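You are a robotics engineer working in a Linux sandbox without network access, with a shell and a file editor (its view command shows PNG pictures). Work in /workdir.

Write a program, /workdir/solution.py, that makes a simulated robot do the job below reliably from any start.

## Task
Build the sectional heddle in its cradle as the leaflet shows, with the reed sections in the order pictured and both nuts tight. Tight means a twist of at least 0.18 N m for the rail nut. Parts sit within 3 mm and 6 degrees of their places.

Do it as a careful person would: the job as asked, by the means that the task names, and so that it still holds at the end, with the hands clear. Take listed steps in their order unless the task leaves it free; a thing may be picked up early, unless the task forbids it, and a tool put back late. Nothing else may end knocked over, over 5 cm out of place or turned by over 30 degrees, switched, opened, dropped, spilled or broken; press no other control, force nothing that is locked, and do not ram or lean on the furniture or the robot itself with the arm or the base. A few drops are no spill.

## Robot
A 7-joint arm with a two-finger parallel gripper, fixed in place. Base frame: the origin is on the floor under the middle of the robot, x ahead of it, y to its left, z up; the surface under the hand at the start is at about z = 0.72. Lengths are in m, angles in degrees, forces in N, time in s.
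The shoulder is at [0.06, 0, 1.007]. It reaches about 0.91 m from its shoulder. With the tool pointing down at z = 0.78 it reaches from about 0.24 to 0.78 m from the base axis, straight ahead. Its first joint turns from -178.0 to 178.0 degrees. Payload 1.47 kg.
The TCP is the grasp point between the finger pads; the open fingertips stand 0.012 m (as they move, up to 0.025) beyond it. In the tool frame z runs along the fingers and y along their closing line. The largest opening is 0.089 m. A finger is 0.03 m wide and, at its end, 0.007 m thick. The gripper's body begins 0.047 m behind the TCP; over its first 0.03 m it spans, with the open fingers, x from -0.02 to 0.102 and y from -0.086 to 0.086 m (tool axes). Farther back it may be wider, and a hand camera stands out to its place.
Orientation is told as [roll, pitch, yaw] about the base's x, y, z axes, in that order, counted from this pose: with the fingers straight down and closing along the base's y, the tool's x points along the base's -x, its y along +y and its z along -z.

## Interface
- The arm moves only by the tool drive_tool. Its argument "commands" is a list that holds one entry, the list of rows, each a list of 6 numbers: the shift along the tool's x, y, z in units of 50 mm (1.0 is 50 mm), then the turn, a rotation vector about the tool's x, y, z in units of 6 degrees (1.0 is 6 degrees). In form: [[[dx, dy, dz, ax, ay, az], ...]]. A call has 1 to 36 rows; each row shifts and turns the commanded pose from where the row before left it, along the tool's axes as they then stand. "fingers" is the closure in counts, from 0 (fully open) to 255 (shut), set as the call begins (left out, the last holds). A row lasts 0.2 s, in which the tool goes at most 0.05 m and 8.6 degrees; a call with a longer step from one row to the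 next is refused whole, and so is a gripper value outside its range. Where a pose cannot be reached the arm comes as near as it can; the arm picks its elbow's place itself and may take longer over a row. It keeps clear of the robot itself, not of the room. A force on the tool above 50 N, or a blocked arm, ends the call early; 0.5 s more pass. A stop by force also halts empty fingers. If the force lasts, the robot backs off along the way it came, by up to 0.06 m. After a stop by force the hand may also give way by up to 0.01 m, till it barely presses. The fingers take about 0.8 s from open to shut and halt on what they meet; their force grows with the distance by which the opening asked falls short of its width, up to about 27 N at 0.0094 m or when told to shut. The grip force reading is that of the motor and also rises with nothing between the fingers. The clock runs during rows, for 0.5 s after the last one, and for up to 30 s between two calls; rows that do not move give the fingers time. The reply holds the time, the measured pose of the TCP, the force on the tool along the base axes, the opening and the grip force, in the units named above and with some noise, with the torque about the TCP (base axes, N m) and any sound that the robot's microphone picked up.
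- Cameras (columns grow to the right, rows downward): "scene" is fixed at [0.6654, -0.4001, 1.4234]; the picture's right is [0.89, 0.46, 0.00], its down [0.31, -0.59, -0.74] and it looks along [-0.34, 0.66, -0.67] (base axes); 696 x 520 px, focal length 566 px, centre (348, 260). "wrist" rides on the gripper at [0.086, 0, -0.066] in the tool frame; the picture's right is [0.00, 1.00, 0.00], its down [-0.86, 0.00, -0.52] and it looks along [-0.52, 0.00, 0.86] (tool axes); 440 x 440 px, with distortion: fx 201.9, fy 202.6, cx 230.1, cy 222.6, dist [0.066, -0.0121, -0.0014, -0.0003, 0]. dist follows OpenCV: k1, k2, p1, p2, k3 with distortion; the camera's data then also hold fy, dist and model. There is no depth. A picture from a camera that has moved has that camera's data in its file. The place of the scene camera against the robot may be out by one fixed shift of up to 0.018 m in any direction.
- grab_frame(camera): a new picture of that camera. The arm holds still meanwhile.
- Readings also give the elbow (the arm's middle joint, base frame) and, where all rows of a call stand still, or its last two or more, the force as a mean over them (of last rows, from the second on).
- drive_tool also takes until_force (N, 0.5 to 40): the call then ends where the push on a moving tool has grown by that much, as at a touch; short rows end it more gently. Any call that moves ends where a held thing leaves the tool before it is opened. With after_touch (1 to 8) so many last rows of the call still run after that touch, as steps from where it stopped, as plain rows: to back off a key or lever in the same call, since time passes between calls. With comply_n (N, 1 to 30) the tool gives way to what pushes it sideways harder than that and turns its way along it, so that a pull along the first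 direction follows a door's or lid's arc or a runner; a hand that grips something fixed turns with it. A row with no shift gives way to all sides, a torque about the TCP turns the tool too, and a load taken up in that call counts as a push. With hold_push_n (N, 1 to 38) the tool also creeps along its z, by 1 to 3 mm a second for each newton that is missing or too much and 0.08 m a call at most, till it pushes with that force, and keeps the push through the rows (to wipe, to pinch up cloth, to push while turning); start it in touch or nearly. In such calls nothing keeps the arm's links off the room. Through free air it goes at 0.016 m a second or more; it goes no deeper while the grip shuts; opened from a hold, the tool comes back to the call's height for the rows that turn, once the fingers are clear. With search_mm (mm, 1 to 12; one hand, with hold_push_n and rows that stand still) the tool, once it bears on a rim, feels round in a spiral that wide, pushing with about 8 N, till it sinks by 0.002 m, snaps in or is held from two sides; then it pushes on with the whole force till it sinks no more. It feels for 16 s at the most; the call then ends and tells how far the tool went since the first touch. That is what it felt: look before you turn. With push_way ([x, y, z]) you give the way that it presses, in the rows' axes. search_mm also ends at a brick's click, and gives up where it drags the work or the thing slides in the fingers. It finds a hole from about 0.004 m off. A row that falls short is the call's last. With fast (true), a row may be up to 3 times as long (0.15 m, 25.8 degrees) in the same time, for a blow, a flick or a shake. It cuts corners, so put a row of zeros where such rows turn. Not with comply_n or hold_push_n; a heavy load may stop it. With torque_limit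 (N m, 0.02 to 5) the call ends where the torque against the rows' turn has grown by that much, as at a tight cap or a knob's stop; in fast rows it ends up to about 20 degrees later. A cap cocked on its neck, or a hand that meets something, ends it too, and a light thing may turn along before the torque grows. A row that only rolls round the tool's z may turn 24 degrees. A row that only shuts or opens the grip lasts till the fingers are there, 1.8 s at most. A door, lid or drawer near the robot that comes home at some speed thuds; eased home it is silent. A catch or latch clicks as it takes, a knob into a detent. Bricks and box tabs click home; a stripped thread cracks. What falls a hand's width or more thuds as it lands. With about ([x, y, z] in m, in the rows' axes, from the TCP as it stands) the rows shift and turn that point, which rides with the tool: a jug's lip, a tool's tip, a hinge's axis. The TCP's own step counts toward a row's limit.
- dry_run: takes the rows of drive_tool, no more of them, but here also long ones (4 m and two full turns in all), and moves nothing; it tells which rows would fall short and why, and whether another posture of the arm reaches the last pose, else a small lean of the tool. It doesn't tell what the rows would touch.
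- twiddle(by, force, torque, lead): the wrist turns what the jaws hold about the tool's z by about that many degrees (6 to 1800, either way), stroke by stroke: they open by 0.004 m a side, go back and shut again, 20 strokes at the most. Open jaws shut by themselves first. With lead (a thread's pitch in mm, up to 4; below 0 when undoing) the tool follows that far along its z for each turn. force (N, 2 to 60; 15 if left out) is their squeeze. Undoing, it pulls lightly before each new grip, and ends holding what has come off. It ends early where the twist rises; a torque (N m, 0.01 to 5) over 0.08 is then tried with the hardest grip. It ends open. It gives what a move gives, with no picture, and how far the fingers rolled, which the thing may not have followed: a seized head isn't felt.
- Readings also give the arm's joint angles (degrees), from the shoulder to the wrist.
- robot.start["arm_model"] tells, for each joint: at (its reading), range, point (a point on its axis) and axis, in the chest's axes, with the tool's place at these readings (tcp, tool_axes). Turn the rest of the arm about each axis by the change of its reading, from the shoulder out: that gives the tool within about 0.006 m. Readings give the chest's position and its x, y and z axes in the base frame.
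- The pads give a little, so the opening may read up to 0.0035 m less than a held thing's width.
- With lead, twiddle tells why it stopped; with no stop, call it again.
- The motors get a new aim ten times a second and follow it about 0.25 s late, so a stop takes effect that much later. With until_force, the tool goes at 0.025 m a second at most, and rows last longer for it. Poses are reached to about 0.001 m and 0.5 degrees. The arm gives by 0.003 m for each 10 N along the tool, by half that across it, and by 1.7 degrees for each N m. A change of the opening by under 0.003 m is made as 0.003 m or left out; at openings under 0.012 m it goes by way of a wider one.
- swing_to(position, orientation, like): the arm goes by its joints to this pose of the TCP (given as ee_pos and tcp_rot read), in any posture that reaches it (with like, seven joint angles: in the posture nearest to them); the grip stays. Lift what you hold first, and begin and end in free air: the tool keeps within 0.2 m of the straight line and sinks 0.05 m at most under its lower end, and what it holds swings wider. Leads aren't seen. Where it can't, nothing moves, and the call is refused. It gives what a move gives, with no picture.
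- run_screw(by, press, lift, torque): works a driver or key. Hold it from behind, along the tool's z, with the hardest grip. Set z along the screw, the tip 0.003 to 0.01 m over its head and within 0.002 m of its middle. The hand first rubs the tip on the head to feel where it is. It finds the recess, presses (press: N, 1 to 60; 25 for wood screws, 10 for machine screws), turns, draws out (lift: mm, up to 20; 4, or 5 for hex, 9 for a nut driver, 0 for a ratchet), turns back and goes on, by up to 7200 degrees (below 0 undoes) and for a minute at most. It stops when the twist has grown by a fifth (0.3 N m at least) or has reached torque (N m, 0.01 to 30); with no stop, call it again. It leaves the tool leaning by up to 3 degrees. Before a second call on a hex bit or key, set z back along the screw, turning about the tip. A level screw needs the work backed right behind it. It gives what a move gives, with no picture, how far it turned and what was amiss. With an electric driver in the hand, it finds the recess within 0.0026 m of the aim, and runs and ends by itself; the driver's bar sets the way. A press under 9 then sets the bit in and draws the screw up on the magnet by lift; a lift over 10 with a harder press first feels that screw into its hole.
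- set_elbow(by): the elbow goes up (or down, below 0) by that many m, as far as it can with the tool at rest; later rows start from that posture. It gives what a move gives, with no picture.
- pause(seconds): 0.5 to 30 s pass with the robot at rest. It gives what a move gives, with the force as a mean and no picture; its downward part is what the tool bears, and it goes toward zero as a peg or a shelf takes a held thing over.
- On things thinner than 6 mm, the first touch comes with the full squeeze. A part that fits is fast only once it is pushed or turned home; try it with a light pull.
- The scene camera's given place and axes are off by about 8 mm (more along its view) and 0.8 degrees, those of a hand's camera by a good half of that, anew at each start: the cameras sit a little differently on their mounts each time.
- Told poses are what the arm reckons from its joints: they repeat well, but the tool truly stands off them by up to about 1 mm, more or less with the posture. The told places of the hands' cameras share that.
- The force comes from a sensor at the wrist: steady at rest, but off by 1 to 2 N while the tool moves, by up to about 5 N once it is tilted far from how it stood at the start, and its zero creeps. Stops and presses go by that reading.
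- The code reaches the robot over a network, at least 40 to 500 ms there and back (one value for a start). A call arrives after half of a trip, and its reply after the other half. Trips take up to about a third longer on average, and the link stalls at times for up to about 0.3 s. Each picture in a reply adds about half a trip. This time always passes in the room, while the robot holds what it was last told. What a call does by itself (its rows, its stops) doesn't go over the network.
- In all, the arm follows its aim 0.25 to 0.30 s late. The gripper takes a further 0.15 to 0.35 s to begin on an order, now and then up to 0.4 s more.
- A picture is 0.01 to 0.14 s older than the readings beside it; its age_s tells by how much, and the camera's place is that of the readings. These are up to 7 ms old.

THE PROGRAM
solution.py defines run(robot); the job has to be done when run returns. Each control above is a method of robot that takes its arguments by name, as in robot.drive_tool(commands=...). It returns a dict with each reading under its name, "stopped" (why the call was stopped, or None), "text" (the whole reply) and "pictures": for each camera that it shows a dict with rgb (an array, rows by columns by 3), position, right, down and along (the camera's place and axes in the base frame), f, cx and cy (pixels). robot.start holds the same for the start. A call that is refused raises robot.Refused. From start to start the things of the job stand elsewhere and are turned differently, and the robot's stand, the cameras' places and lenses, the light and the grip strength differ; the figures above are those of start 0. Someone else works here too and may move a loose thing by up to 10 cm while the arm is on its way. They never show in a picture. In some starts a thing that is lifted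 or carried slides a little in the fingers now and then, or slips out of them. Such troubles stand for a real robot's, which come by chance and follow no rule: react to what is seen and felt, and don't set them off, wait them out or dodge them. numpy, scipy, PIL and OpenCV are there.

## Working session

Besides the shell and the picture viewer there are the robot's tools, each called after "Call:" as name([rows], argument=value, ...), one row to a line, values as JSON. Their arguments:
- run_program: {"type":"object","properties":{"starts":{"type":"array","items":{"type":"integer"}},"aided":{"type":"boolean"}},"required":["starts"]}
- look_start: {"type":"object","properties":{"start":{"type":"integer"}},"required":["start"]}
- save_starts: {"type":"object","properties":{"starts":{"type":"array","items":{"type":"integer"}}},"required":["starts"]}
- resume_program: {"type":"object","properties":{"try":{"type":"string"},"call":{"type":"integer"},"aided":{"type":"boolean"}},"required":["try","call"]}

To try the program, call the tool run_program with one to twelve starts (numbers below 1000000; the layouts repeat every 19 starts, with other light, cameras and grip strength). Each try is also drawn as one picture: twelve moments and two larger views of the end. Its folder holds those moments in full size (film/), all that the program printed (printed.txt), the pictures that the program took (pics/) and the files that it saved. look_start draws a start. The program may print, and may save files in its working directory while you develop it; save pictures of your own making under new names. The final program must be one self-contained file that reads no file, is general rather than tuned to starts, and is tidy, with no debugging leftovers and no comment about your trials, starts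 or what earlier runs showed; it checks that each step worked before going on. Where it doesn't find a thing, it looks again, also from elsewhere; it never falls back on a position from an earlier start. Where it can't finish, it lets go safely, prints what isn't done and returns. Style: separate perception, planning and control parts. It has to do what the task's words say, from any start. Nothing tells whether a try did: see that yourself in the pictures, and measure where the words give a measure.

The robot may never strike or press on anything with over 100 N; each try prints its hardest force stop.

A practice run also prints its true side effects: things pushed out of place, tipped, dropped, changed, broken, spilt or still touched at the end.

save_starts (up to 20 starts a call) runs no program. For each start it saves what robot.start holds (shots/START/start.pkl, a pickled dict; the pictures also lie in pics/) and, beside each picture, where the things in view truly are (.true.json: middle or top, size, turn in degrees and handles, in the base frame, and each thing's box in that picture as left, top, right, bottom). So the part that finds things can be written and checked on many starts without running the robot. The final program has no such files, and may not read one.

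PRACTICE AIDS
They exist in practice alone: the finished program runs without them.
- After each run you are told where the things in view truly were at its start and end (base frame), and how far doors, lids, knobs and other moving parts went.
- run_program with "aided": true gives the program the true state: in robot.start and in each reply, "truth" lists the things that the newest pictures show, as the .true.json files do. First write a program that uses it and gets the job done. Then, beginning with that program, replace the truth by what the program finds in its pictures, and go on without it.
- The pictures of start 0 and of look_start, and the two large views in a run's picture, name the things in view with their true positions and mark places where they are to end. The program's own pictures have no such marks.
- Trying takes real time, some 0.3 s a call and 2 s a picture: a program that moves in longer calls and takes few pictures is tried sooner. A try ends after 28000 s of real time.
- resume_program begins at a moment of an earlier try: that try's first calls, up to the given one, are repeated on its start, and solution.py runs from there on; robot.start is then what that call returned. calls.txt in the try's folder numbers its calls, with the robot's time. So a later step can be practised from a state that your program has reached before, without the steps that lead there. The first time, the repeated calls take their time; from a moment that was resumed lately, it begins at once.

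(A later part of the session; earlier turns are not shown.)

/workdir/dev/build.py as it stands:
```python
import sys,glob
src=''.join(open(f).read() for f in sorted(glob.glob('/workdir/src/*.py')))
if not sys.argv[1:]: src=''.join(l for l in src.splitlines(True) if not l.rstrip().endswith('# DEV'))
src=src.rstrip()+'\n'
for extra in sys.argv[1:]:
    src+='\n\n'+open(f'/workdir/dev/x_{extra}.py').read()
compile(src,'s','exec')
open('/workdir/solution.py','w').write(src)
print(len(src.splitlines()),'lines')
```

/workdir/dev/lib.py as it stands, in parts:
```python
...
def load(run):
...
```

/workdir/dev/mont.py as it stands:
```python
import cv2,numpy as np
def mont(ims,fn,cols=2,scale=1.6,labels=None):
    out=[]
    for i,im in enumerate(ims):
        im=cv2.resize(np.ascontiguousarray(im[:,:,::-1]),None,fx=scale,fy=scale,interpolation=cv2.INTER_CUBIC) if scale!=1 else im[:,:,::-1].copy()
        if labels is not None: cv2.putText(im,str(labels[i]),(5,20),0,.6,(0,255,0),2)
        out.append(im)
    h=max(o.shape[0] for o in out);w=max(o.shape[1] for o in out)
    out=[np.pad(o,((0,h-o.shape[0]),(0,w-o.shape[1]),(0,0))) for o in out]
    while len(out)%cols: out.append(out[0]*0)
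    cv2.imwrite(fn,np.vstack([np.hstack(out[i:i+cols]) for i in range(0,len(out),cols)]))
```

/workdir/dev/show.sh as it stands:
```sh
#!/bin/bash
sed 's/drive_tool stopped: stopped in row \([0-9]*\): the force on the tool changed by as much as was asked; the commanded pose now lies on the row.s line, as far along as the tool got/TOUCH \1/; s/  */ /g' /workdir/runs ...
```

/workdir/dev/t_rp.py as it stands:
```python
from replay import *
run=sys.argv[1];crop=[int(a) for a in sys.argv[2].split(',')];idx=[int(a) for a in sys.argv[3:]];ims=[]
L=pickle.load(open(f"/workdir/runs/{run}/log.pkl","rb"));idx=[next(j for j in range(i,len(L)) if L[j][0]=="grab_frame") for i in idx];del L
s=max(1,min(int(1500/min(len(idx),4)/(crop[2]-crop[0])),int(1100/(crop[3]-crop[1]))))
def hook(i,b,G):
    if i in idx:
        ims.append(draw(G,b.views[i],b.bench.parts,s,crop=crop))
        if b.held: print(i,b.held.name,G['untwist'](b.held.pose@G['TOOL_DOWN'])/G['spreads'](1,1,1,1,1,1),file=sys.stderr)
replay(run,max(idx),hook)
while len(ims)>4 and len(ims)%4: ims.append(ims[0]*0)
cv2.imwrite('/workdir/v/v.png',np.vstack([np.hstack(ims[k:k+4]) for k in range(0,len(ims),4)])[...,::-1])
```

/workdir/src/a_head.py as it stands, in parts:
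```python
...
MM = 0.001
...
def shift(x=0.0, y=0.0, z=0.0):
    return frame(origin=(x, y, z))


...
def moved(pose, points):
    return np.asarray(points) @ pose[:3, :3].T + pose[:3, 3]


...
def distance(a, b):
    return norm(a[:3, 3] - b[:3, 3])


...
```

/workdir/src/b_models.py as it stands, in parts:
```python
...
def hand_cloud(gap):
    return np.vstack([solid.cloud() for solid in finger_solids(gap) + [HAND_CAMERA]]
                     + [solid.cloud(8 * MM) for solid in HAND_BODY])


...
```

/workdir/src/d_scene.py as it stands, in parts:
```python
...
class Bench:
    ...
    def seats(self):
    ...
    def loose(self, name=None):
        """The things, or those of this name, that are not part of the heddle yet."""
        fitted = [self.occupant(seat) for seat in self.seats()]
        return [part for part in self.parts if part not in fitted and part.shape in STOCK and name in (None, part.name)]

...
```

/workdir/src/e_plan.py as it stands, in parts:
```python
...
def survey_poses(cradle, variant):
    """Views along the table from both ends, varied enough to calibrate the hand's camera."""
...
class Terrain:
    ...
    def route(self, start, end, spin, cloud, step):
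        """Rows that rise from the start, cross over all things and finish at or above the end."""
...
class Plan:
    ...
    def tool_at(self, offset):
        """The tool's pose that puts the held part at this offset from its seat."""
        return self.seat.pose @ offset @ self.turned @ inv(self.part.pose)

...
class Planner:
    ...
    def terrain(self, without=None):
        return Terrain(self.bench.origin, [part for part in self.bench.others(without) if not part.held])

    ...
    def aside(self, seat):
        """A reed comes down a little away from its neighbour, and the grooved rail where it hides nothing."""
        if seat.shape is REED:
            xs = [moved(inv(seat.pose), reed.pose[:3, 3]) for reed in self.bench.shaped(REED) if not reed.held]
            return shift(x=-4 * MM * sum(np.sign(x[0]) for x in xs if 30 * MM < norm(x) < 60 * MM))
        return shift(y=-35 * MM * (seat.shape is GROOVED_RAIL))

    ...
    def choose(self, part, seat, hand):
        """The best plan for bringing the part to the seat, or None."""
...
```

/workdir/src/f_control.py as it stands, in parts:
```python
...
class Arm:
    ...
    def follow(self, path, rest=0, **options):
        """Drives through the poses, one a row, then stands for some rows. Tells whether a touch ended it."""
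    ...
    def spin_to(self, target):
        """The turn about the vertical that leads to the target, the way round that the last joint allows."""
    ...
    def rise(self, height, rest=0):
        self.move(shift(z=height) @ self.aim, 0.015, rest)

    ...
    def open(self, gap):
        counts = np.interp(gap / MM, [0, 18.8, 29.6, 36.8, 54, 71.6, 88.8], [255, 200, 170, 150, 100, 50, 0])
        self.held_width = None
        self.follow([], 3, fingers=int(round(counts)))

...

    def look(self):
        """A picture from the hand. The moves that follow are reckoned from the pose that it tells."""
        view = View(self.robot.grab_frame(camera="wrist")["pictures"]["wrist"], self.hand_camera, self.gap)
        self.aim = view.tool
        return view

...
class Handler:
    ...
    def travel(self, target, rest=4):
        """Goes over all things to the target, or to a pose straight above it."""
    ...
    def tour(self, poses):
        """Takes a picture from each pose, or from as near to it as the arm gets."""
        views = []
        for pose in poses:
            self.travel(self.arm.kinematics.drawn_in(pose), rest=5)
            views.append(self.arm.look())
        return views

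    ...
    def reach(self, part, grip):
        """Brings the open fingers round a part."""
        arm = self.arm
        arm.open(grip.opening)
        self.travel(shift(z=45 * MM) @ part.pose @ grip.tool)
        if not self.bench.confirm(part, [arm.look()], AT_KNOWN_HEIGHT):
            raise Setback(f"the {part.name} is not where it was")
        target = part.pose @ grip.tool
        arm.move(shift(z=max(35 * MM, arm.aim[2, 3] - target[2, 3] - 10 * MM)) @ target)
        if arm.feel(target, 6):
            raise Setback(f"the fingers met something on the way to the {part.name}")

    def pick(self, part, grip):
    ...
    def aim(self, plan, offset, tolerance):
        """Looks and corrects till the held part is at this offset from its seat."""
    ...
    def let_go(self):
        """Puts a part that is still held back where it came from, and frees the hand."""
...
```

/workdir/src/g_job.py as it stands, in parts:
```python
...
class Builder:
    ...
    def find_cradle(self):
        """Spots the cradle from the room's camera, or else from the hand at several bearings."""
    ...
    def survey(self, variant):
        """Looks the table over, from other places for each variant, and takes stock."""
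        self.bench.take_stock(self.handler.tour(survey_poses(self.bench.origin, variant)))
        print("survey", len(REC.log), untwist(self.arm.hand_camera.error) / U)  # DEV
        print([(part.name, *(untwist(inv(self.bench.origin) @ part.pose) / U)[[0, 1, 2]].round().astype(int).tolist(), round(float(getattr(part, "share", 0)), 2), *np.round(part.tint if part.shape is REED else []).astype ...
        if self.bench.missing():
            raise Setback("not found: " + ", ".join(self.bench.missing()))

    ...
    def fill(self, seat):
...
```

View /workdir/runs/012_start1/film.png

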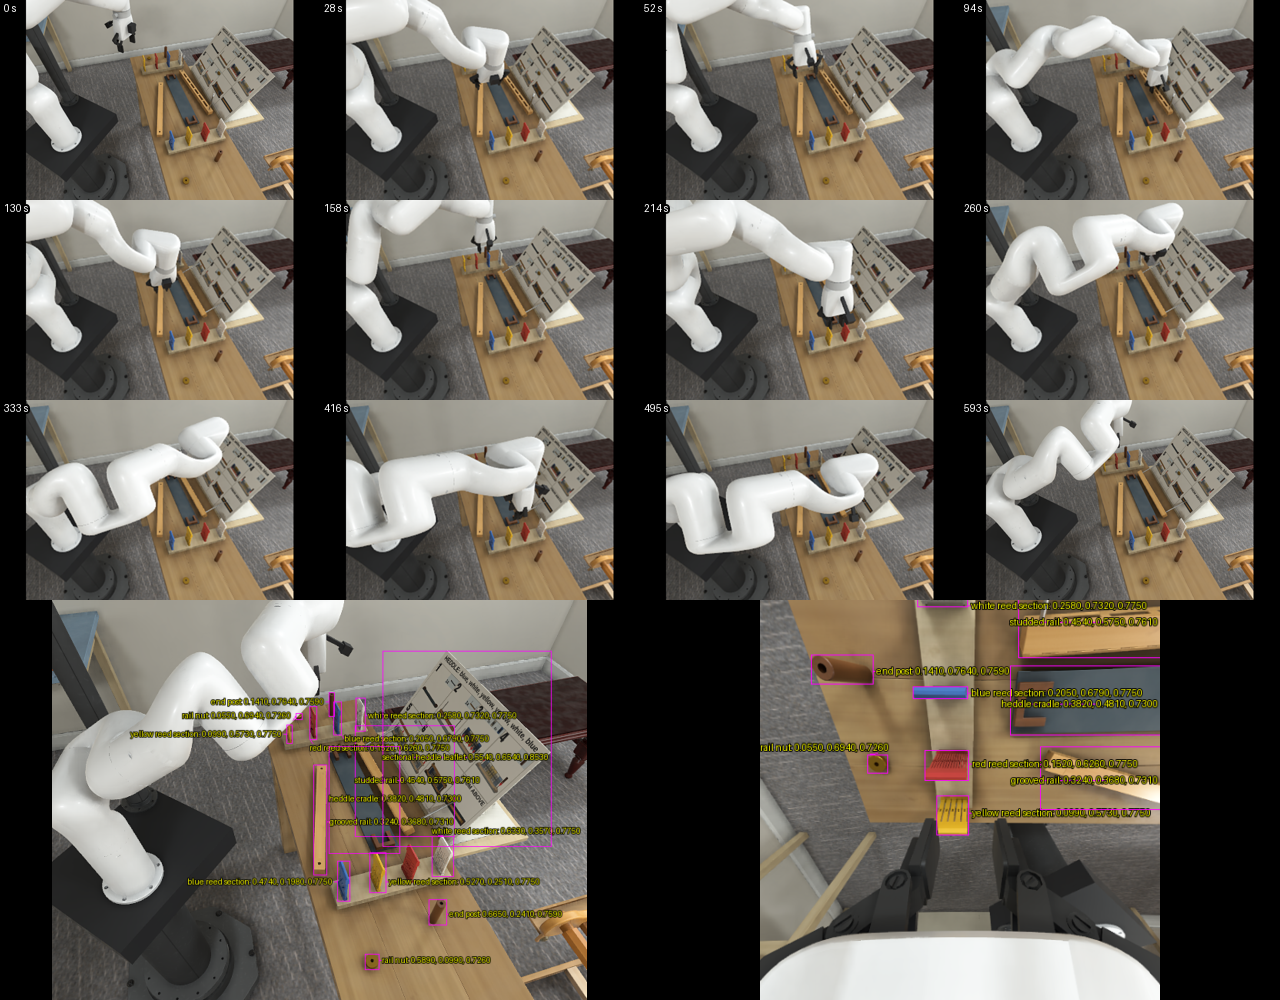

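```bash
cd /workdir/dev; cat > t_drop.py <<'E'
import pickle,sys,numpy as np
np.set_printoptions(precision=3,suppress=True,linewidth=200)
for run in sys.argv[1:]:
    L=pickle.load(open(f'/workdir/runs/{run}/log.pkl','rb'))
    for i,(n,k,r) in enumerate(L):
        if isinstance(r,dict) and 'left the tool' in (r.get('stopped') or ''):
            print(run,i,r['text'][:900].replace('\n',' | '))
            prev=next(L[j][2] for j in range(i-1,0,-1) if 'ee_pos' in L[j][2]); print('  before',prev['ee_pos'],prev['time'],'rows',len(k['commands'][0]))
            seen={}
            for j in range(i,min(len(L),i+28)):
                for t in L[j][2].get('truth',[]):
                    if abs(t.get('tilt',0))>1 and 'leaflet' not in t['name']: seen[t['name']]=t
            for t in seen.values(): print('  ',t)
E
python3 t_drop.py 012_start1 012_start4 012_start6 012_start7
```

```text
012_start1 37 time: 100.4 | ee_pos: [0.3851, 0.4873, 0.7907] | tcp_rot: [-0.5, -0.2, 135.5] | wrist_force: [0.1, 0.0, -0.5] | ft_torque: [-0.01, 0.03, 0.01] | finger_gap: 0.0 | grip_force: 21.8 | joint angles: [81.4, 38.3, -29.5, 99.2, 24.2, 48.5, 85.4] | elbow: [0.1181, 0.2109, 1.209] | joints allow a turn about the tool's z of: [110.0, -310.0] | chest position: [0.0001, -0.0001, 1.0071] | chest axes: [[1.0, 0.0, -0.0001], [0.0, 1.0, -0.0001], [0.0001, 0.0001, 1.0]] | stopped in row 7: the held thing left the tool; the commanded pose is now the measured one
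  before [0.4288, 0.5611, 0.7809] 97.6 rows 12
   {'name': 'studded rail', 'centre': [0.454, 0.575, 0.761], 'size': [0.34, 0.026, 0.139], 'yaw': -43.0, 'tilt': 64, 'foot_top_z': [0.719, 0.803]}
012_start4 87 time: 200.1 | ee_pos: [0.4486, 0.2865, 0.9695] | tcp_rot: [-0.3, 0.1, -44.9] | wrist_force: [0.7, 0.3, 0.4] | ft_torque: [-0.04, 0.09, 0.01] | finger_gap: 0.0 | grip_force: 22.9 | joint angles: [43.5, 2.7, -7.3, 113.3, 0.5, 64.3, -99.1] | elbow: [0.1119, 0.0409, 1.2969] | joints allow a turn about the tool's z of: [270.0, -70.0] | chest position: [-0.0001, -0.0, 1.007] | chest axes: [[1.0, 0.0, 0.0], [0.0, 1.0, 0.0], [0.0, 0.0, 1.0]] | stopped in row 11: the held thing left the tool; the commanded pose is now the measured one
  before [0.6324, 0.2158, 0.8603] 195.9 rows 17
   {'name': 'white reed section', 'centre': [0.528, 0.32, 0.724], 'size': [0.044, 0.008, 0.104], 'yaw': 123.0, 'tilt': 90, 'foot_top_z': [0.72, 0.728]}
012_start6 35 time: 93.5 | ee_pos: [0.5287, 0.1282, 0.7816] | tcp_rot: [-0.2, -0.1, 90.7] | wrist_force: [-0.1, 0.1, 0.1] | mean force: [-0.08, 0.11, 0.08] | ft_torque: [-0.02, 0.0, 0.0] | finger_gap: 0.0 | grip_force: 22.7 | joint angles: [2.4, 20.5, 12.9, 125.0, -7.8, 35.0, 110.2] | elbow: [0.2101, 0.018, 1.2641] | joints allow a turn about the tool's z of: [110.0, -320.0] | chest position: [0.0002, 0.0, 1.0069] | chest axes: [[1.0, 0.0, 0.0], [0.0, 1.0, 0.0], [0.0, 0.0, 1.0]] | stopped in row 8: the held thing left the tool; the commanded pose is now the measured one
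  before [0.5285, 0.1281, 0.751] 91.0 rows 9
012_start6 465 time: 691.7 | ee_pos: [0.3753, 0.2154, 0.7781] | tcp_rot: [0.0, -1.9, -89.9] | wrist_force: [0.1, -0.1, 0.0] | ft_torque: [0.02, 0.02, -0.01] | finger_gap: 0.0 | grip_force: 23.3 | joint angles: [-35.8, 17.5, 67.6, 144.6, -33.0, 34.1, -30.7] | elbow: [0.1751, -0.0229, 1.2799] | joints allow a turn about the tool's z of: [220.0, -170.0] | chest position: [0.0002, 0.0, 1.0069] | chest axes: [[1.0, 0.0, 0.0], [0.0, 1.0, 0.0], [0.0, 0.0, 1.0]] | stopped in row 6: the held thing left the tool; the commanded pose is now the measured one
  before [0.3755, 0.2158, 0.8033] 689.7 rows 11
012_start7 162 time: 337.1 | ee_pos: [0.2932, 0.5565, 0.8599] | tcp_rot: [0.1, -0.3, -44.7] | wrist_force: [0.3, 0.1, -0.1] | ft_torque: [-0.04, 0.05, -0.02] | finger_gap: 0.0 | grip_force: 23.0 | joint angles: [63.7, 31.7, 4.6, 91.5, -3.2, 56.9, -66.0] | elbow: [0.144, 0.1801, 1.2289] | joints allow a turn about the tool's z of: [270.0, -130.0] | chest position: [-0.0001, 0.0002, 1.007] | chest axes: [[1.0, 0.0, 0.0], [0.0, 1.0, 0.0], [0.0, 0.0, 1.0]] | stopped in row 7: the held thing left the tool; the commanded pose is now the measured one
  before [0.2931, 0.5558, 0.8296] 334.2 rows 9
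```

View /workdir/runs/012_start6/film.png

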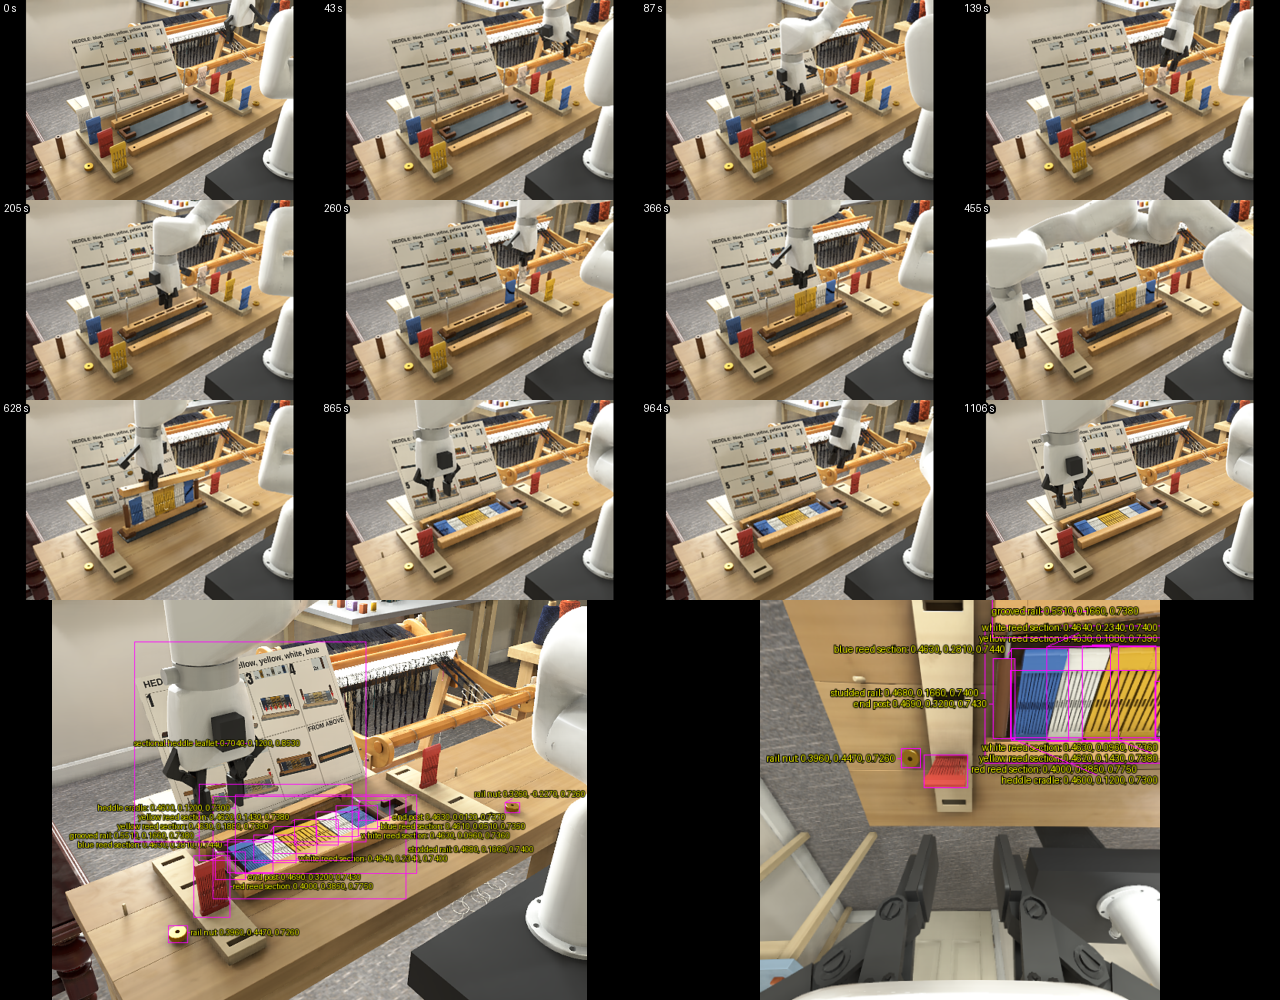

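```bash
cd /workdir; dev/show.sh 012_start6 | awk '/^post 481/{p=1} p' | cut -c1-150 | grep -v "rail 0.0 " | head -64; cd dev; python3 - <<'E'
import pickle,numpy as np
L=pickle.load(open('/workdir/runs/012_start6/log.pkl','rb'))
last={}
for i in range(290,470):
    n,k,r=L[i]
    if n=='grab_frame':
        for t in r.get('truth',[]):
            if 'rail' in t['name'] and 'nut' not in t['name']:
                v=(t['centre'],t['yaw'],t.get('tilt'))
                if v!=last.get(t['name']) and (i<330 or 'stud' in t['name']): print(i,t['name'],v)
                last[t['name']]=v
E
```

```text
post 481.7 270
 grip -180 180 0.0 [ 0. 0. 77.49]
 confirm post 0.95 [ 0.54 0.14 -0. 0. 0. 0. ]
 closed 0.0179 [ 0.13 -0.19 -0.86 -0.13 0.13 -0.14]
 hold [0. 0. 0.] [-0.07 0.78 0.94] [0.26 0.01 0.01 0.23 0.08 0. ]
 hold [ 0. -0.75 0. ] [-0.09 0.76 0.92] [-0.25 0.02 -0.01 0.23 -0.04 0. ]
 hold [ 0. -0.75 0. ] [-0.07 0.74 0.86] [-0.25 0.01 -0.01 0.25 -0.05 -0. ]
 confirm studded rail 0.97 [ 0.18 0.33 0. 0. -0. -0.12]
 hold [ 0. -0.75 0. ] [-0.07 0.76 0.88] [-0.26 -0.01 -0.01 0.19 -0.05 -0. ]
 confirm studded rail 0.95 [-0.02 0.1 0. 0. -0. 0.04]
 miss [ 0.28 -0.7 0.51 -0.5 -0.2 0.08]
 hold [ 0. -0.75 0. ] [-0.07 0.76 0.86] [-0.26 -0.04 -0.01 0.17 -0.05 -0. ]
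 confirm studded rail 0.85 [ 0.13 -0.22 0. 0. -0. 0.01]
 miss [-0.45 -0.15 -0.5 -0.54 -0.19 0.07]
 hold [ 0. -0.75 0. ] [-0.07 0.74 0.86] [-0.24 -0.08 -0.01 0.06 -0.12 -0. ]
 left [ -0.62 0.36 105.26 -0.66 -0.3 0.09] [0.0, -0.3, -0.3] [-0.01, 0.06, 0.0]
 [288] TOUCH 23 F=[-0.4, -0.4, 0.9]
 hold [ 0. -0.75 0. ] [-0.08 0.19 0.78] [-0.05 -0.07 -0. -0.03 -0.01 0. ]
 left [ 0.05 1.4 0.11 -0.72 -0.15 0.09] [-0.4, -0.4, 0.9] [0.02, 0.05, 0.0]
 shows post 0.91 [-0. 0.76 0. 0.52 0.06 -0. ]
grooved rail 522.0 293
 grip 180 180 0.0 [-62. 0. 29.42]
 confirm grooved rail 0.96 [-0.22 0.2 0. 0. 0.01 0.02]
 closed 0.026 [-0.11 -0.05 0.4 0.09 -0.07 -0.24]
 hold [0. 0. 0.] [-0.07 0.92 0.82] [ 0.12 -0.24 -0.01 0.29 -0.05 -0.09]
 hold [0. 0. 0.] [-0.07 0.84 0.8 ] [ 0.11 -0.18 -0.01 0.16 -0.08 -0.05]
 hold [-0.75 0. 0. ] [-0.07 0.88 0.84] [ 0.06 0. -0. 0.04 -0.06 0.01]
 confirm studded rail 0.92 [-0.51 0.4 -0. 0. -0.01 0.15]
 hold [0. 0. 0.] [-0.05 0.67 0.53] [ 0.15 0.08 0.01 -0.16 0.2 0.06]
 miss [ 0.57 -0.46 1.13 0.1 -0.16 -0.54]
 hold [0. 0. 0.] [-0.06 0.7 0.63] [ 0.17 0.34 0.01 -0.28 0.19 0.16]
 miss [ 0.05 -0.23 0.26 0.06 -0.15 -0.2 ]
 hold [0. 0. 0.] [-0.08 0.71 0.62] [ 0.14 0.3 0. -0.29 0.19 0.14]
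 miss [-0.02 -0.19 0.19 0.05 -0.13 -0.2 ]
 [311] TOUCH 4 F=[-1.6, 0.4, -1.6]
 hold [0. 0. 0.] [-0.08 0.67 0.61] [ 0.16 0.18 0. -0.2 0.15 0.06]
 left [-0.82 -1. 32.17 0.25 0.15 -0.52] [-1.6, 0.4, -1.6] [0.18, 0.15, -0.44]
 hold [0. 0. 0.] [-0.07 0.64 0.54] [ 0.15 0.26 0.01 -0.23 0.18 0.1 ]
 miss [-0.88 -1. 0.06 0.26 0.14 -0.32]
 hold [0. 0. 0.] [-0.07 0.67 0.57] [ 0.14 0.31 0. -0.16 0.15 0.14]
 miss [ 0.35 -0.23 0.13 0.29 0.09 -0.47]
 hold [0. 0. 0.] [-0.08 0.67 0.55] [ 0.14 0.3 0. -0.17 0.15 0.14]
 miss [ 0.33 -0.55 0.05 0.12 0.04 -0.3 ]
 hold [0. 0. 0.] [-0.07 0.66 0.52] [ 0.15 0.26 0. -0.15 0.15 0.12]
 miss [-0.06 -0.37 -0. 0.16 -0.02 -0.32]
 hold [0. 0. 0.] [-0.09 0.67 0.65] [ 0.14 0.41 0. -0.26 0.14 0.18]
 miss [-0.29 -0.53 0.07 -0.32 -0.01 -0.03]
 [323] TOUCH 4 F=[-1.7, 0.6, -1.4]
 hold [0. 0. 0.] [-0.08 0.67 0.6 ] [ 0.14 0.18 0. -0.2 0.14 0.05]
 left [-0.7 -0.65 33.52 0.06 -0.3 -0.45] [-1.7, 0.6, -1.4] [0.15, 0.14, -0.42]
 hold [0. 0. 0.] [-0.08 0.68 0.58] [ 0.15 0.32 0. -0.23 0.18 0.15]
 miss [-1.34 -0.85 0.01 0.03 -0.3 -0.21]
 hold [0. 0. 0.] [-0.07 0.67 0.57] [ 0.13 0.22 0. -0.27 0.16 0.14]
 miss [-0.16 -0.2 0.64 -0.05 -0.33 -0.4 ]
 hold [0. 0. 0.] [-0.07 0.65 0.53] [ 0.14 0.29 0. -0.2 0.15 0.14]
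 miss [-0.15 -0.41 0.49 -0.13 -0.39 -0.22]
 hold [0. 0. 0.] [-0.06 0.63 0.54] [ 0.14 0.34 0. -0.19 0.13 0.17]
 miss [ 0.08 -0.23 -0.26 -0.11 -0.55 -0.22]
 hold [0. 0. 0.] [-0.06 0.67 0.54] [ 0.15 0.29 0. -0.2 0.15 0.15]
 miss [ 0.14 -0.13 0.03 -0.05 -0.26 -0.31]
 hold [0. 0. 0.] [-0.08 0.63 0.54] [ 0.12 0.3 0. -0.25 0.13 0.16]
 miss [ 0.11 -0.58 -0.19 -0.39 -0.46 -0.06]
 [337] TOUCH 3 F=[-1.7, 0.3, -1.3]
 hold [0. 0. 0.] [-0.09 0.67 0.68] [ 0.15 0.28 0. -0.22 0.1 0.09]
292 studded rail ([0.46, 0.121, 0.797], -90.0, 0)
292 grooved rail ([0.376, 0.152, 0.731], -90.0, 0)
299 grooved rail ([0.375, 0.152, 0.731], -90.0, 0)
301 grooved rail ([0.375, 0.152, 0.761], -90.0, 0)
303 grooved rail ([0.425, 0.12, 0.892], -91.0, 0)
306 studded rail ([0.467, 0.121, 0.798], -90.0, 7)
306 grooved rail ([0.461, 0.12, 0.877], -91.0, 3)
308 grooved rail ([0.46, 0.121, 0.876], -91.0, 3)
312 grooved rail ([0.46, 0.121, 0.87], -91.0, 4)
314 grooved rail ([0.46, 0.122, 0.876], -91.0, 4)
316 grooved rail ([0.461, 0.12, 0.876], -91.0, 4)
318 grooved rail ([0.46, 0.12, 0.876], -91.0, 4)
320 grooved rail ([0.46, 0.121, 0.876], -91.0, 4)
324 grooved rail ([0.46, 0.121, 0.871], -91.0, 3)
326 grooved rail ([0.46, 0.121, 0.876], -91.0, 3)
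328 grooved rail ([0.461, 0.12, 0.877], -91.0, 3)
332 studded rail ([0.467, 0.12, 0.798], -90.0, 7)
336 studded rail ([0.468, 0.12, 0.798], -90.0, 7)
338 studded rail ([0.467, 0.12, 0.798], -90.0, 7)
340 studded rail ([0.468, 0.12, 0.798], -90.0, 7)
344 studded rail ([0.467, 0.12, 0.798], -90.0, 7)
350 studded rail ([0.468, 0.12, 0.798], -90.0, 7)
360 studded rail ([0.467, 0.12, 0.798], -90.0, 7)
364 studded rail ([0.468, 0.12, 0.798], -90.0, 7)
366 studded rail ([0.467, 0.12, 0.798], -90.0, 7)
372 studded rail ([0.468, 0.12, 0.798], -90.0, 7)
378 studded rail ([0.468, 0.12, 0.799], -90.0, 7)
380 studded rail ([0.468, 0.12, 0.798], -90.0, 7)
382 studded rail ([0.469, 0.12, 0.799], -90.0, 8)
384 studded rail ([0.468, 0.12, 0.799], -90.0, 7)
392 studded rail ([0.467, 0.12, 0.799], -90.0, 7)
394 studded rail ([0.467, 0.12, 0.798], -90.0, 6)
396 studded rail ([0.467, 0.12, 0.798], -90.0, 7)
398 studded rail ([0.468, 0.12, 0.798], -90.0, 7)
402 studded rail ([0.469, 0.12, 0.799], -90.0, 8)
404 studded rail ([0.468, 0.12, 0.799], -90.0, 8)
406 studded rail ([0.468, 0.12, 0.798], -90.0, 7)
408 studded rail ([0.467, 0.12, 0.798], -90.0, 7)
410 studded rail ([0.468, 0.12, 0.798], -90.0, 7)
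414 studded rail ([0.467, 0.12, 0.798], -90.0, 7)
426 studded rail ([0.468, 0.12, 0.798], -90.0, 7)
430 studded rail ([0.468, 0.12, 0.799], -90.0, 8)
432 studded rail ([0.468, 0.12, 0.798], -90.0, 7)
448 studded rail ([0.467, 0.12, 0.798], -90.0, 7)
450 studded rail ([0.468, 0.12, 0.798], -90.0, 7)
462 studded rail ([0.46, 0.12, 0.797], -90.0, 0)
```

```bash
cd /workdir/dev; sed -i 's/if b.held: print(i,b.held.name,G\[.untwist.\](b.held.pose@/if b.handler and b.handler.hold: print(i,b.handler.hold.part.name,G["untwist"](b.handler.hold.part.pose@/' t_rp.py; cat t_slide.py; python3 t_rp.py 012_start6 100,0,360,340 301 303 306 308; python3 t_slide.py 012_start6 298 312 "grooved rail"
```

```text
from lib import *
run=sys.argv[1];a,b=int(sys.argv[2]),int(sys.argv[3])
arm,L,V=load(run)
first=True
for i in range(a,b):
    n,k,r=L[i]
    if i in V and 'truth' in r:
        tool=V[i].tool
        T=r['truth']; T=T['things'] if isinstance(T,dict) else T
        if first: print(T[0]); first=False
        t=min(T,key=lambda t:norm(np.array(t['centre'])-tool[:3,3])+(1 if len(sys.argv)>4 and sys.argv[4] not in t['name'] else 0))
        print(i,t['name'],moved(inv(tool),t['centre'])*1000,{k:v for k,v in t.items() if k not in('name','centre','box','size')}, round(tool[2,3],4))
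    elif n!='grab_frame': print(i,n,len(k.get('commands',[[]])[0]),{a:b for a,b in k.items() if a!='commands'},r['time'],r['finger_gap'],r['grip_force'])
298 drive_tool 5 {'fingers': 255} 535.5 0.026 27.8
{'name': 'studded rail', 'centre': [0.46, 0.121, 0.797], 'size': [0.34, 0.026, 0.139], 'yaw': -90.0, 'tilt': 0, 'foot_top_z': [0.728, 0.867]}
299 grooved rail [-62.8   -1.06  17.82] {'yaw': -90.0, 'tilt': 0, 'foot_top_z': [0.72, 0.742]} 0.7487
300 drive_tool 9 {} 538.4 0.026 28.3
301 grooved rail [-63.17  -0.92  18.21] {'yaw': -90.0, 'tilt': 0, 'foot_top_z': [0.75, 0.773]} 0.7792
302 drive_tool 18 {} 543.1 0.026 28.1
303 grooved rail [-62.68  -0.79  18.01] {'yaw': -91.0, 'tilt': 0, 'foot_top_z': [0.88, 0.904]} 0.9103
304 drive_tool 7 {} 545.6 0.026 28.2
305 drive_tool 3 {} 546.9 0.026 27.9
306 grooved rail [-62.88  -0.53  23.5 ] {'yaw': -91.0, 'tilt': 3, 'foot_top_z': [0.856, 0.898]} 0.9001
307 drive_tool 3 {} 548.6 0.026 27.6
308 grooved rail [-62.41  -1.49  23.63] {'yaw': -91.0, 'tilt': 3, 'foot_top_z': [0.856, 0.897]} 0.8993
309 drive_tool 3 {} 550.4 0.026 27.9
310 grooved rail [-62.45  -1.56  23.57] {'yaw': -91.0, 'tilt': 3, 'foot_top_z': [0.856, 0.897]} 0.8992
311 drive_tool 4 {'until_force': 5} 552.1 0.026 28.1301 grooved rail [-61.97  -0.18  29.1   -0.16  -0.02   0.05]
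303 grooved rail [-61.95   0.    28.89  -0.04  -0.17  -0.01]
306 grooved rail [-62.01   0.08  29.08   0.16   0.27  -0.06]
308 grooved rail [-62.03   0.34  29.09   0.28   0.26  -0.16]
```

View /workdir/v/v.png

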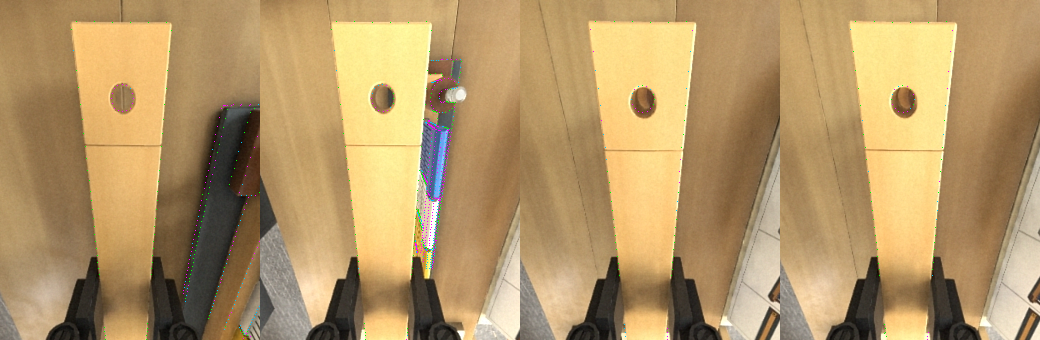

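```bash
cd /workdir; dev/show.sh 012_start6 | awk '/^grooved rail 748/{p=1} p' | cut -c1-150 | grep -v "rail 0.0 " | head -44; cd dev; python3 - <<'E'
import pickle,numpy as np
L=pickle.load(open('/workdir/runs/012_start6/log.pkl','rb'))
last={}
for i in range(466,530):
    n,k,r=L[i]
    if n=='grab_frame':
        for j,t in enumerate(r.get('truth',[])):
            if 'nut' not in t['name'] and 'leaf' not in t['name'] and 'red' not in t['name']:
                key=(t['name'],round(t['centre'][1]/.03))
                v=(t['centre'],t['yaw'],t.get('tilt'))
                if v!=last.get(key): print(i,t['name'],v)
                last[key]=v
E
```

```text
grooved rail 748.7 492
 grip 180 180 0.0 [-62. 0. 29.42]
 confirm grooved rail 0.99 [-0. 0.05 -0.01 0. 0.02 -0. ]
 closed 0.026 [-0.81 0.83 -0.67 -0.19 -0.11 -0.2 ]
 hold [0. 0. 0.] [-0.07 0.92 0.84] [ 0.12 -0.19 -0.01 0.33 -0.07 -0.07]
 hold [0. 0. 0.] [-0.07 0.87 0.82] [ 0.11 -0.16 0. 0.13 -0.07 -0.03]
 hold [0. 0. 0.] [-0.07 0.9 0.83] [ 0.1 0.04 -0.01 0.17 -0.07 0.03]
 confirm studded rail 0.75 [0.47 0.19 0. 0. 0. 0.36]
 hold [-0.75 0. 0. ] [-0.08 0.89 0.76] [ 0.05 0.03 -0. 0.18 -0.07 0.01]
 miss [ 0.24 -0.11 0.05 0.01 -0.17 -0.1 ]
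 hold [-1.5 0. 0. ] [-0.01 0.78 0.8 ] [ 0.21 0.08 -0.01 0.06 -0.3 0.1 ]
 left [ 0.64 -0.05 28.78 -0.28 -1.17 -0.05] [0.0, 0.6, 0.7] [-0.32, 0.06, -0.02]
 hold [-1.5 0. 0. ] [-0. 0.78 0.82] [ 0.24 0.12 -0.01 0.07 -0.3 0.12]
 miss [ 0.75 -0.3 -1.78 -0.27 -0.46 0. ]
 hold [-2.25 0. 0. ] [-0.01 0.81 0.81] [ 0.21 0.14 -0.01 0.09 -0.26 0.12]
 miss [-0.16 0.16 0.89 -0.25 -0.6 -0.01]
 hold [-2.25 0. 0. ] [-0.01 0.82 0.8 ] [ 0.21 0.12 -0.01 0.06 -0.26 0.12]
 miss [-0.16 0.06 -0.18 -0.39 0.18 -0. ]
 hold [-3. 0. 1.5] SLID [0.05 0.87 0.79] [ 0.06 -0.1 -0. 0.13 -0.13 -0.01]
 left [-0.05 -0.19 26.95 -0.33 -0.59 -0.1 ] [0.0, 0.6, 0.9] [-0.33, 0.06, 0.02]
 [516] TOUCH 4 F=[-0.1, -0.1, 1.1]
 hold [-5.25 0. 5.25] SLID [0.04 0.76 0.56] [ 0.1 0.25 -0. -0.1 -0.04 0.15]
 left [ 0.18 0.65 12.87 -0.65 -0.7 0.02] [-0.1, -0.1, 1.1] [0.14, 0.04, -0.04]
 [518] TOUCH 3 F=[0.2, -0.5, 0.0]
 hold [-6. 0. 5.25] [-0.09 0.59 0.54] [ 0.12 0.35 -0. -0.16 -0.05 0.22]
 left [ 0.41 1.38 12.99 -0.64 -0.71 0.14] [0.2, -0.5, 0.0] [0.12, 0.02, 0.04]
 [520] TOUCH 4 F=[0.4, 0.3, -3.2]
 hold [-6. 0. 5.25] [-0.07 0.58 0.51] [ 0.06 0.48 -0. -0.28 0.06 0.21]
 left [ 0. 1.45 12.05 -0.82 -0.73 0.1 ] [0.4, 0.3, -3.2] [0.11, 0.03, 0.06]
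Setback: the grooved rail does not go home.
522
 confirm cradle 0.57 [ 0.1 -0.07 0.08 0.01 0.12 0.04]
 confirm red reed 0.74 [ 0.3 0.02 -0.38 -0. 0.01 -0.1 ]
 confirm red reed 0.58 [ 0.05 -0.08 -0. 0.06 0.01 0.02]
 confirm rack 0.84 [ 0.06 0.1 0.35 -0.01 -0.03 -0. ]
 confirm rack 0.93 [ 0.13 -0.07 0.02 -0.04 -0.01 0. ]
 confirm nut 0.98 [ 0.04 0.12 0.16 -0. -0. 0. ]
 confirm nut 0.88 [-0.11 0. 0.48 0. -0. -0. ]
survey 550 [ 2.11 -5.24 -3.08 -0.06 0.09 -0.02]
[('cradle', 0, 0, 0, 0.88), ('blue reed', 115, 0, 19, 0.68, -1, -34), ('white reed', -70, 1, 19, 0.65, 0, 4), ('yellow reed', -24, 0, 19, 0.63, -7, 75
grooved rail 856.5 550
Setback: no way was found to bring the grooved rail to its place.
550
 confirm cradle 0.52 [0.19 0.15 0.25 0.01 0.02 0.01]
469 studded rail ([0.46, 0.12, 0.797], -90.0, 0)
469 blue reed section ([0.46, 0.235, 0.791], -90.0, 0)
469 white reed section ([0.46, 0.051, 0.791], -90.0, 0)
469 yellow reed section ([0.46, 0.143, 0.791], -90.0, 0)
469 yellow reed section ([0.46, 0.097, 0.791], -90.0, 0)
469 white reed section ([0.46, 0.189, 0.791], -90.0, 0)
469 blue reed section ([0.46, 0.005, 0.791], -90.0, 0)
469 end post ([0.459, 0.274, 0.793], -90.0, 0)
469 end post ([0.459, -0.034, 0.793], -96.0, 0)
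469 grooved rail ([0.376, 0.154, 0.731], -90.0, 0)
469 heddle cradle ([0.46, 0.12, 0.73], -90.0, 0)
500 grooved rail ([0.376, 0.154, 0.76], -90.0, 0)
502 grooved rail ([0.428, 0.121, 0.892], -90.0, 0)
505 grooved rail ([0.462, 0.12, 0.881], -90.0, 0)
507 grooved rail ([0.462, 0.12, 0.873], -90.0, 2)
509 grooved rail ([0.462, 0.119, 0.881], -90.0, 1)
511 grooved rail ([0.462, 0.12, 0.883], -90.0, 1)
513 grooved rail ([0.462, 0.12, 0.882], -90.0, 1)
515 grooved rail ([0.462, 0.12, 0.873], -90.0, 2)
517 studded rail ([0.46, 0.12, 0.798], -90.0, 0)
517 end post ([0.46, 0.274, 0.793], -90.0, 0)
517 end post ([0.46, -0.034, 0.793], -96.0, 0)
517 grooved rail ([0.462, 0.12, 0.866], -90.0, 5)
519 studded rail ([0.461, 0.12, 0.798], -90.0, 1)
519 blue reed section ([0.46, 0.235, 0.791], -90.0, 1)
519 white reed section ([0.461, 0.051, 0.791], -90.0, 1)
519 yellow reed section ([0.461, 0.143, 0.791], -90.0, 1)
519 yellow reed section ([0.461, 0.097, 0.791], -90.0, 1)
519 white reed section ([0.46, 0.189, 0.791], -90.0, 1)
519 blue reed section ([0.461, 0.004, 0.791], -90.0, 1)
519 end post ([0.46, 0.274, 0.793], -90.0, 1)
519 end post ([0.46, -0.034, 0.793], -96.0, 1)
519 grooved rail ([0.463, 0.12, 0.866], -89.0, 5)
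521 studded rail ([0.461, 0.12, 0.798], -90.0, 0)
521 blue reed section ([0.461, 0.235, 0.791], -90.0, 0)
521 white reed section ([0.461, 0.05, 0.791], -90.0, 1)
521 yellow reed section ([0.46, 0.097, 0.791], -90.0, 0)
521 white reed section ([0.461, 0.189, 0.791], -90.0, 1)
521 blue reed section ([0.46, 0.004, 0.791], -90.0, 0)
521 end post ([0.46, 0.274, 0.793], -90.0, 0)
521 end post ([0.46, -0.034, 0.793], -96.0, 0)
521 grooved rail ([0.463, 0.12, 0.866], -90.0, 5)
527 studded rail ([0.468, 0.166, 0.74], -91.0, 90)
527 blue reed section ([0.463, 0.281, 0.744], -91.0, 88)
527 white reed section ([0.463, 0.096, 0.736], -92.0, 93)
527 yellow reed section ([0.463, 0.188, 0.739], -91.0, 92)
527 yellow reed section ([0.462, 0.143, 0.738], -91.0, 92)
527 white reed section ([0.464, 0.234, 0.74], -91.0, 92)
527 blue reed section ([0.461, 0.051, 0.735], -92.0, 92)
527 end post ([0.469, 0.32, 0.743], -91.0, 90)
527 end post ([0.463, 0.012, 0.737], -91.0, 90)
527 grooved rail ([0.551, 0.166, 0.738], -86.0, 90)
```

```bash
cd /workdir/dev; python3 - <<'E'
from lib import *
arm,L,V=load('012_start4');a=[V[i].rgb for i in V if 88<i<114]
arm,L,V=load('012_start1');b=[V[i].rgb for i in V if 38<i<64]
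mont([a[k] for k in(2,3,4,5,7,8)]+[b[k] for k in (0,1,4,7,8,9)],'/workdir/v/v.png',4,.9)
E
```

```text
(no output)
```

View /workdir/v/v.png

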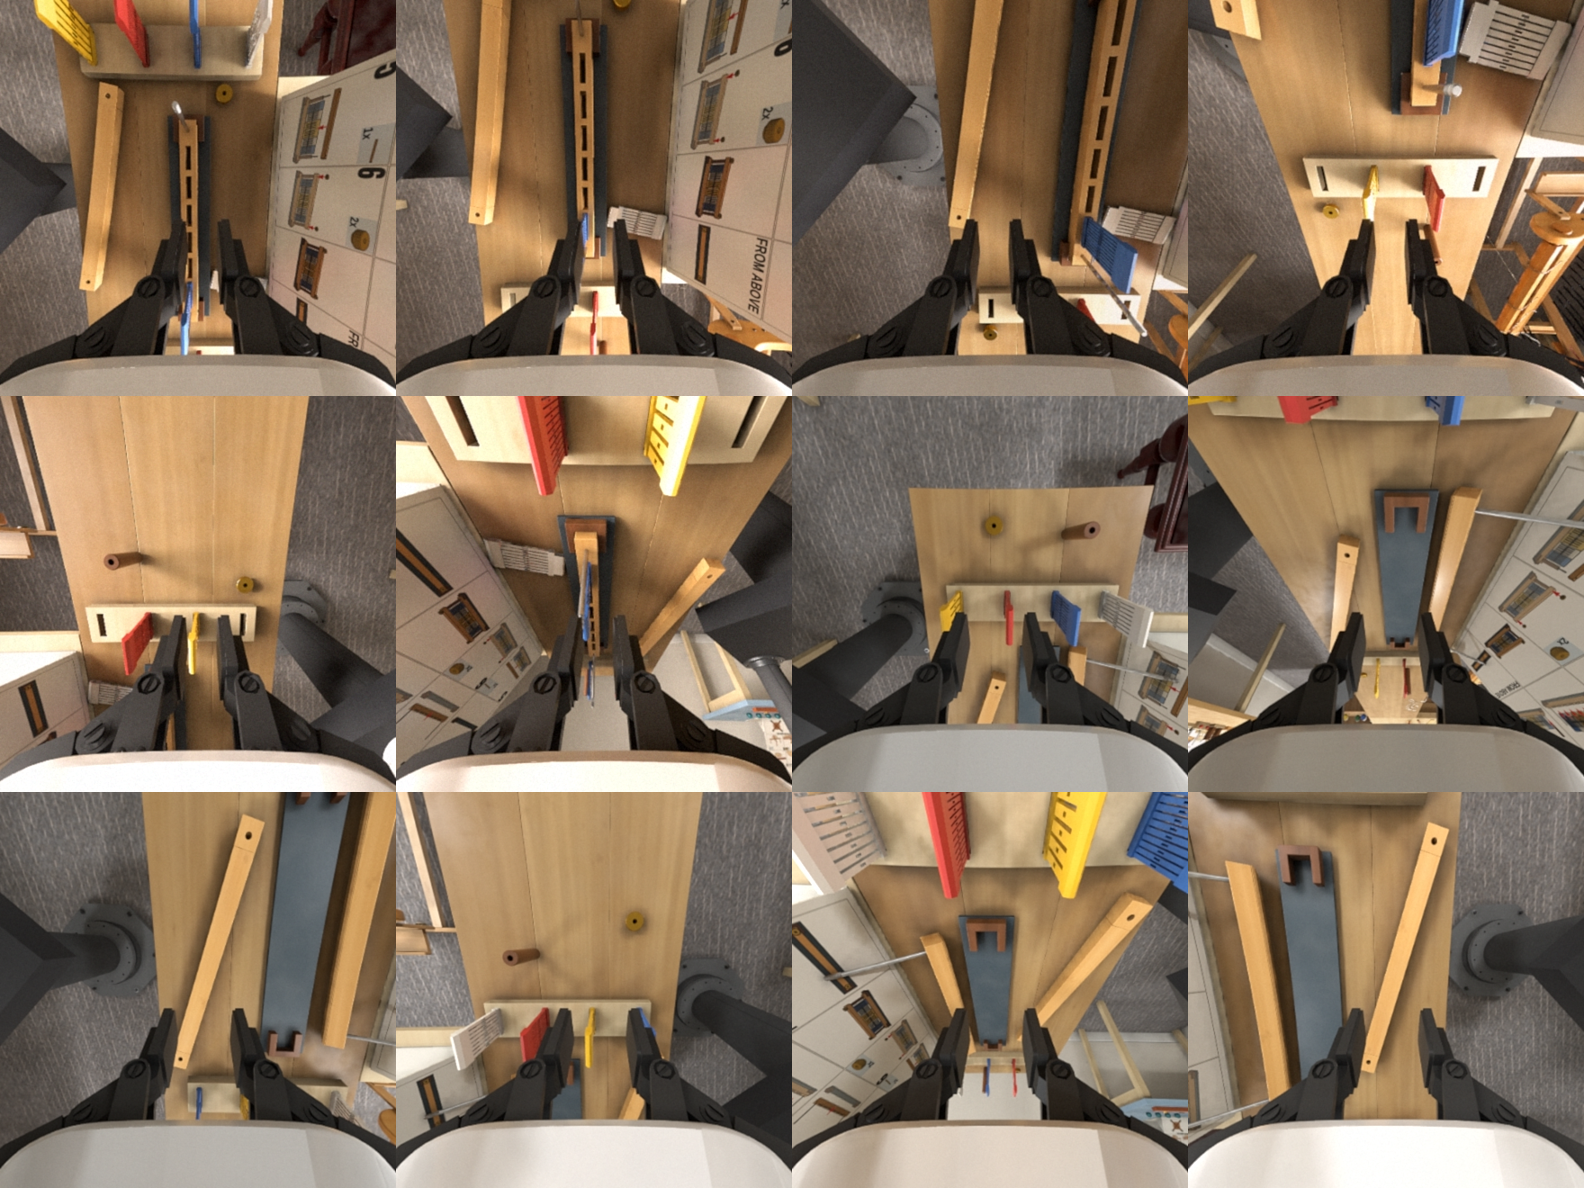

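```bash
cd /workdir; python3 - <<'E'
def sub(f,a,b):
    s=open(f).read(); assert s.count(a)==1,(f,a,s.count(a)); open(f,'w').write(s.replace(a,b))
f='src/f_control.py'
sub(f,'''    def look(self):''','''    def raise_elbow(self):
        """The elbow wanders sideways over many moves; this puts it back on top."""
        if abs(self.reply["joint angles"][2]) > 30:
            print("   elbow", self.reply["joint angles"], self.reply["elbow"], self.reply["ee_pos"])  # DEV
            self.reply = self.robot.set_elbow(by=0.3)
            print("   elbow", self.reply["joint angles"], self.reply["elbow"], self.reply["ee_pos"], self.reply["time"])  # DEV

    def look(self):''')
sub(f,'''            views.append(self.arm.look())
        return views''','''            self.arm.raise_elbow()
            views.append(self.arm.look())
        return views''')
sub(f,'''        self.travel(shift(z=45 * MM) @ part.pose @ grip.tool)
''','''        self.travel(shift(z=45 * MM) @ part.pose @ grip.tool)
        arm.raise_elbow()
''')
E
cat > dev/x_drop.py <<'E'
import pickle as _pk2
def run(robot):
    rng=np.random.default_rng(int(abs(sum(robot.start['ee_pos']))*1e4))
    b=Builder(robot);b.find_cradle();b.survey(0);h=b.handler;arm=b.arm;cases=[]
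    def drop(seat):
        for part in sorted(b.bench.loose(seat.name),key=lambda p:distance(p.pose,seat.pose)):
            plan=b.planner.choose(part,seat,arm.aim)
            if plan: break
        else: return
        try:
            h.pick(part,plan.grip)
            target=plan.tool_at(plan.aside@shift(z=seat.guided+14*MM))
            cloud=np.vstack([hand_cloud(round(arm.gap+MM,3)),moved(part.pose,part.shape.cloud)+(0,0,5*MM)])
            path=b.planner.terrain().route(arm.aim,target,arm.spin_to(target),cloud,.025)
            k=int(rng.uniform(.05,.8)*len(path));arm.follow(path[:k]);arm.held_width=None
            at=path[min(k+2,len(path)-1)]@part.pose
            arm.follow(path[k:k+5],2,fingers=int(np.interp(plan.grip.width/MM+5,[0,18.8,29.6,36.8],[255,200,170,150])))
        except Setback: at=arm.aim@part.pose if part.held else part.pose
        b.bench.parts.remove(part);h.hold=None;arm.held_width=None;arm.rise(max(0,.92-arm.aim[2,3]))
        arm.open(.06)
        a=len(REC.log);h.tour(survey_poses(b.bench.origin,len(cases)+1))
        cases.append(dict(name=part.name,at=at,first=a,last=len(REC.log),error=arm.hand_camera.error,origin=b.bench.origin,parts=[(p.name,p.pose,p.tint) for p in b.bench.parts]))
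        _pk2.dump(cases,open('cases.pkl','wb'))
    if RAIL_ONLY: return drop(b.bench.seats()[0])
    b.fill(b.bench.seats()[0])
    chosen=set(rng.choice(6,3,replace=False)+1)
    for i in range(1,11):
        seat=b.bench.seats()[i]
        if i in chosen or i in(7,10) or (i==9 and rng.random()<.5): drop(seat)
        elif i<7:
            try: b.fill(seat)
            except Setback: h.let_go()
E
echo "RAIL_ONLY=True" > dev/x_railonly.py; echo "RAIL_ONLY=False" > dev/x_all.py; python3 dev/build.py drop all rec
```

```text
1705 lines
```

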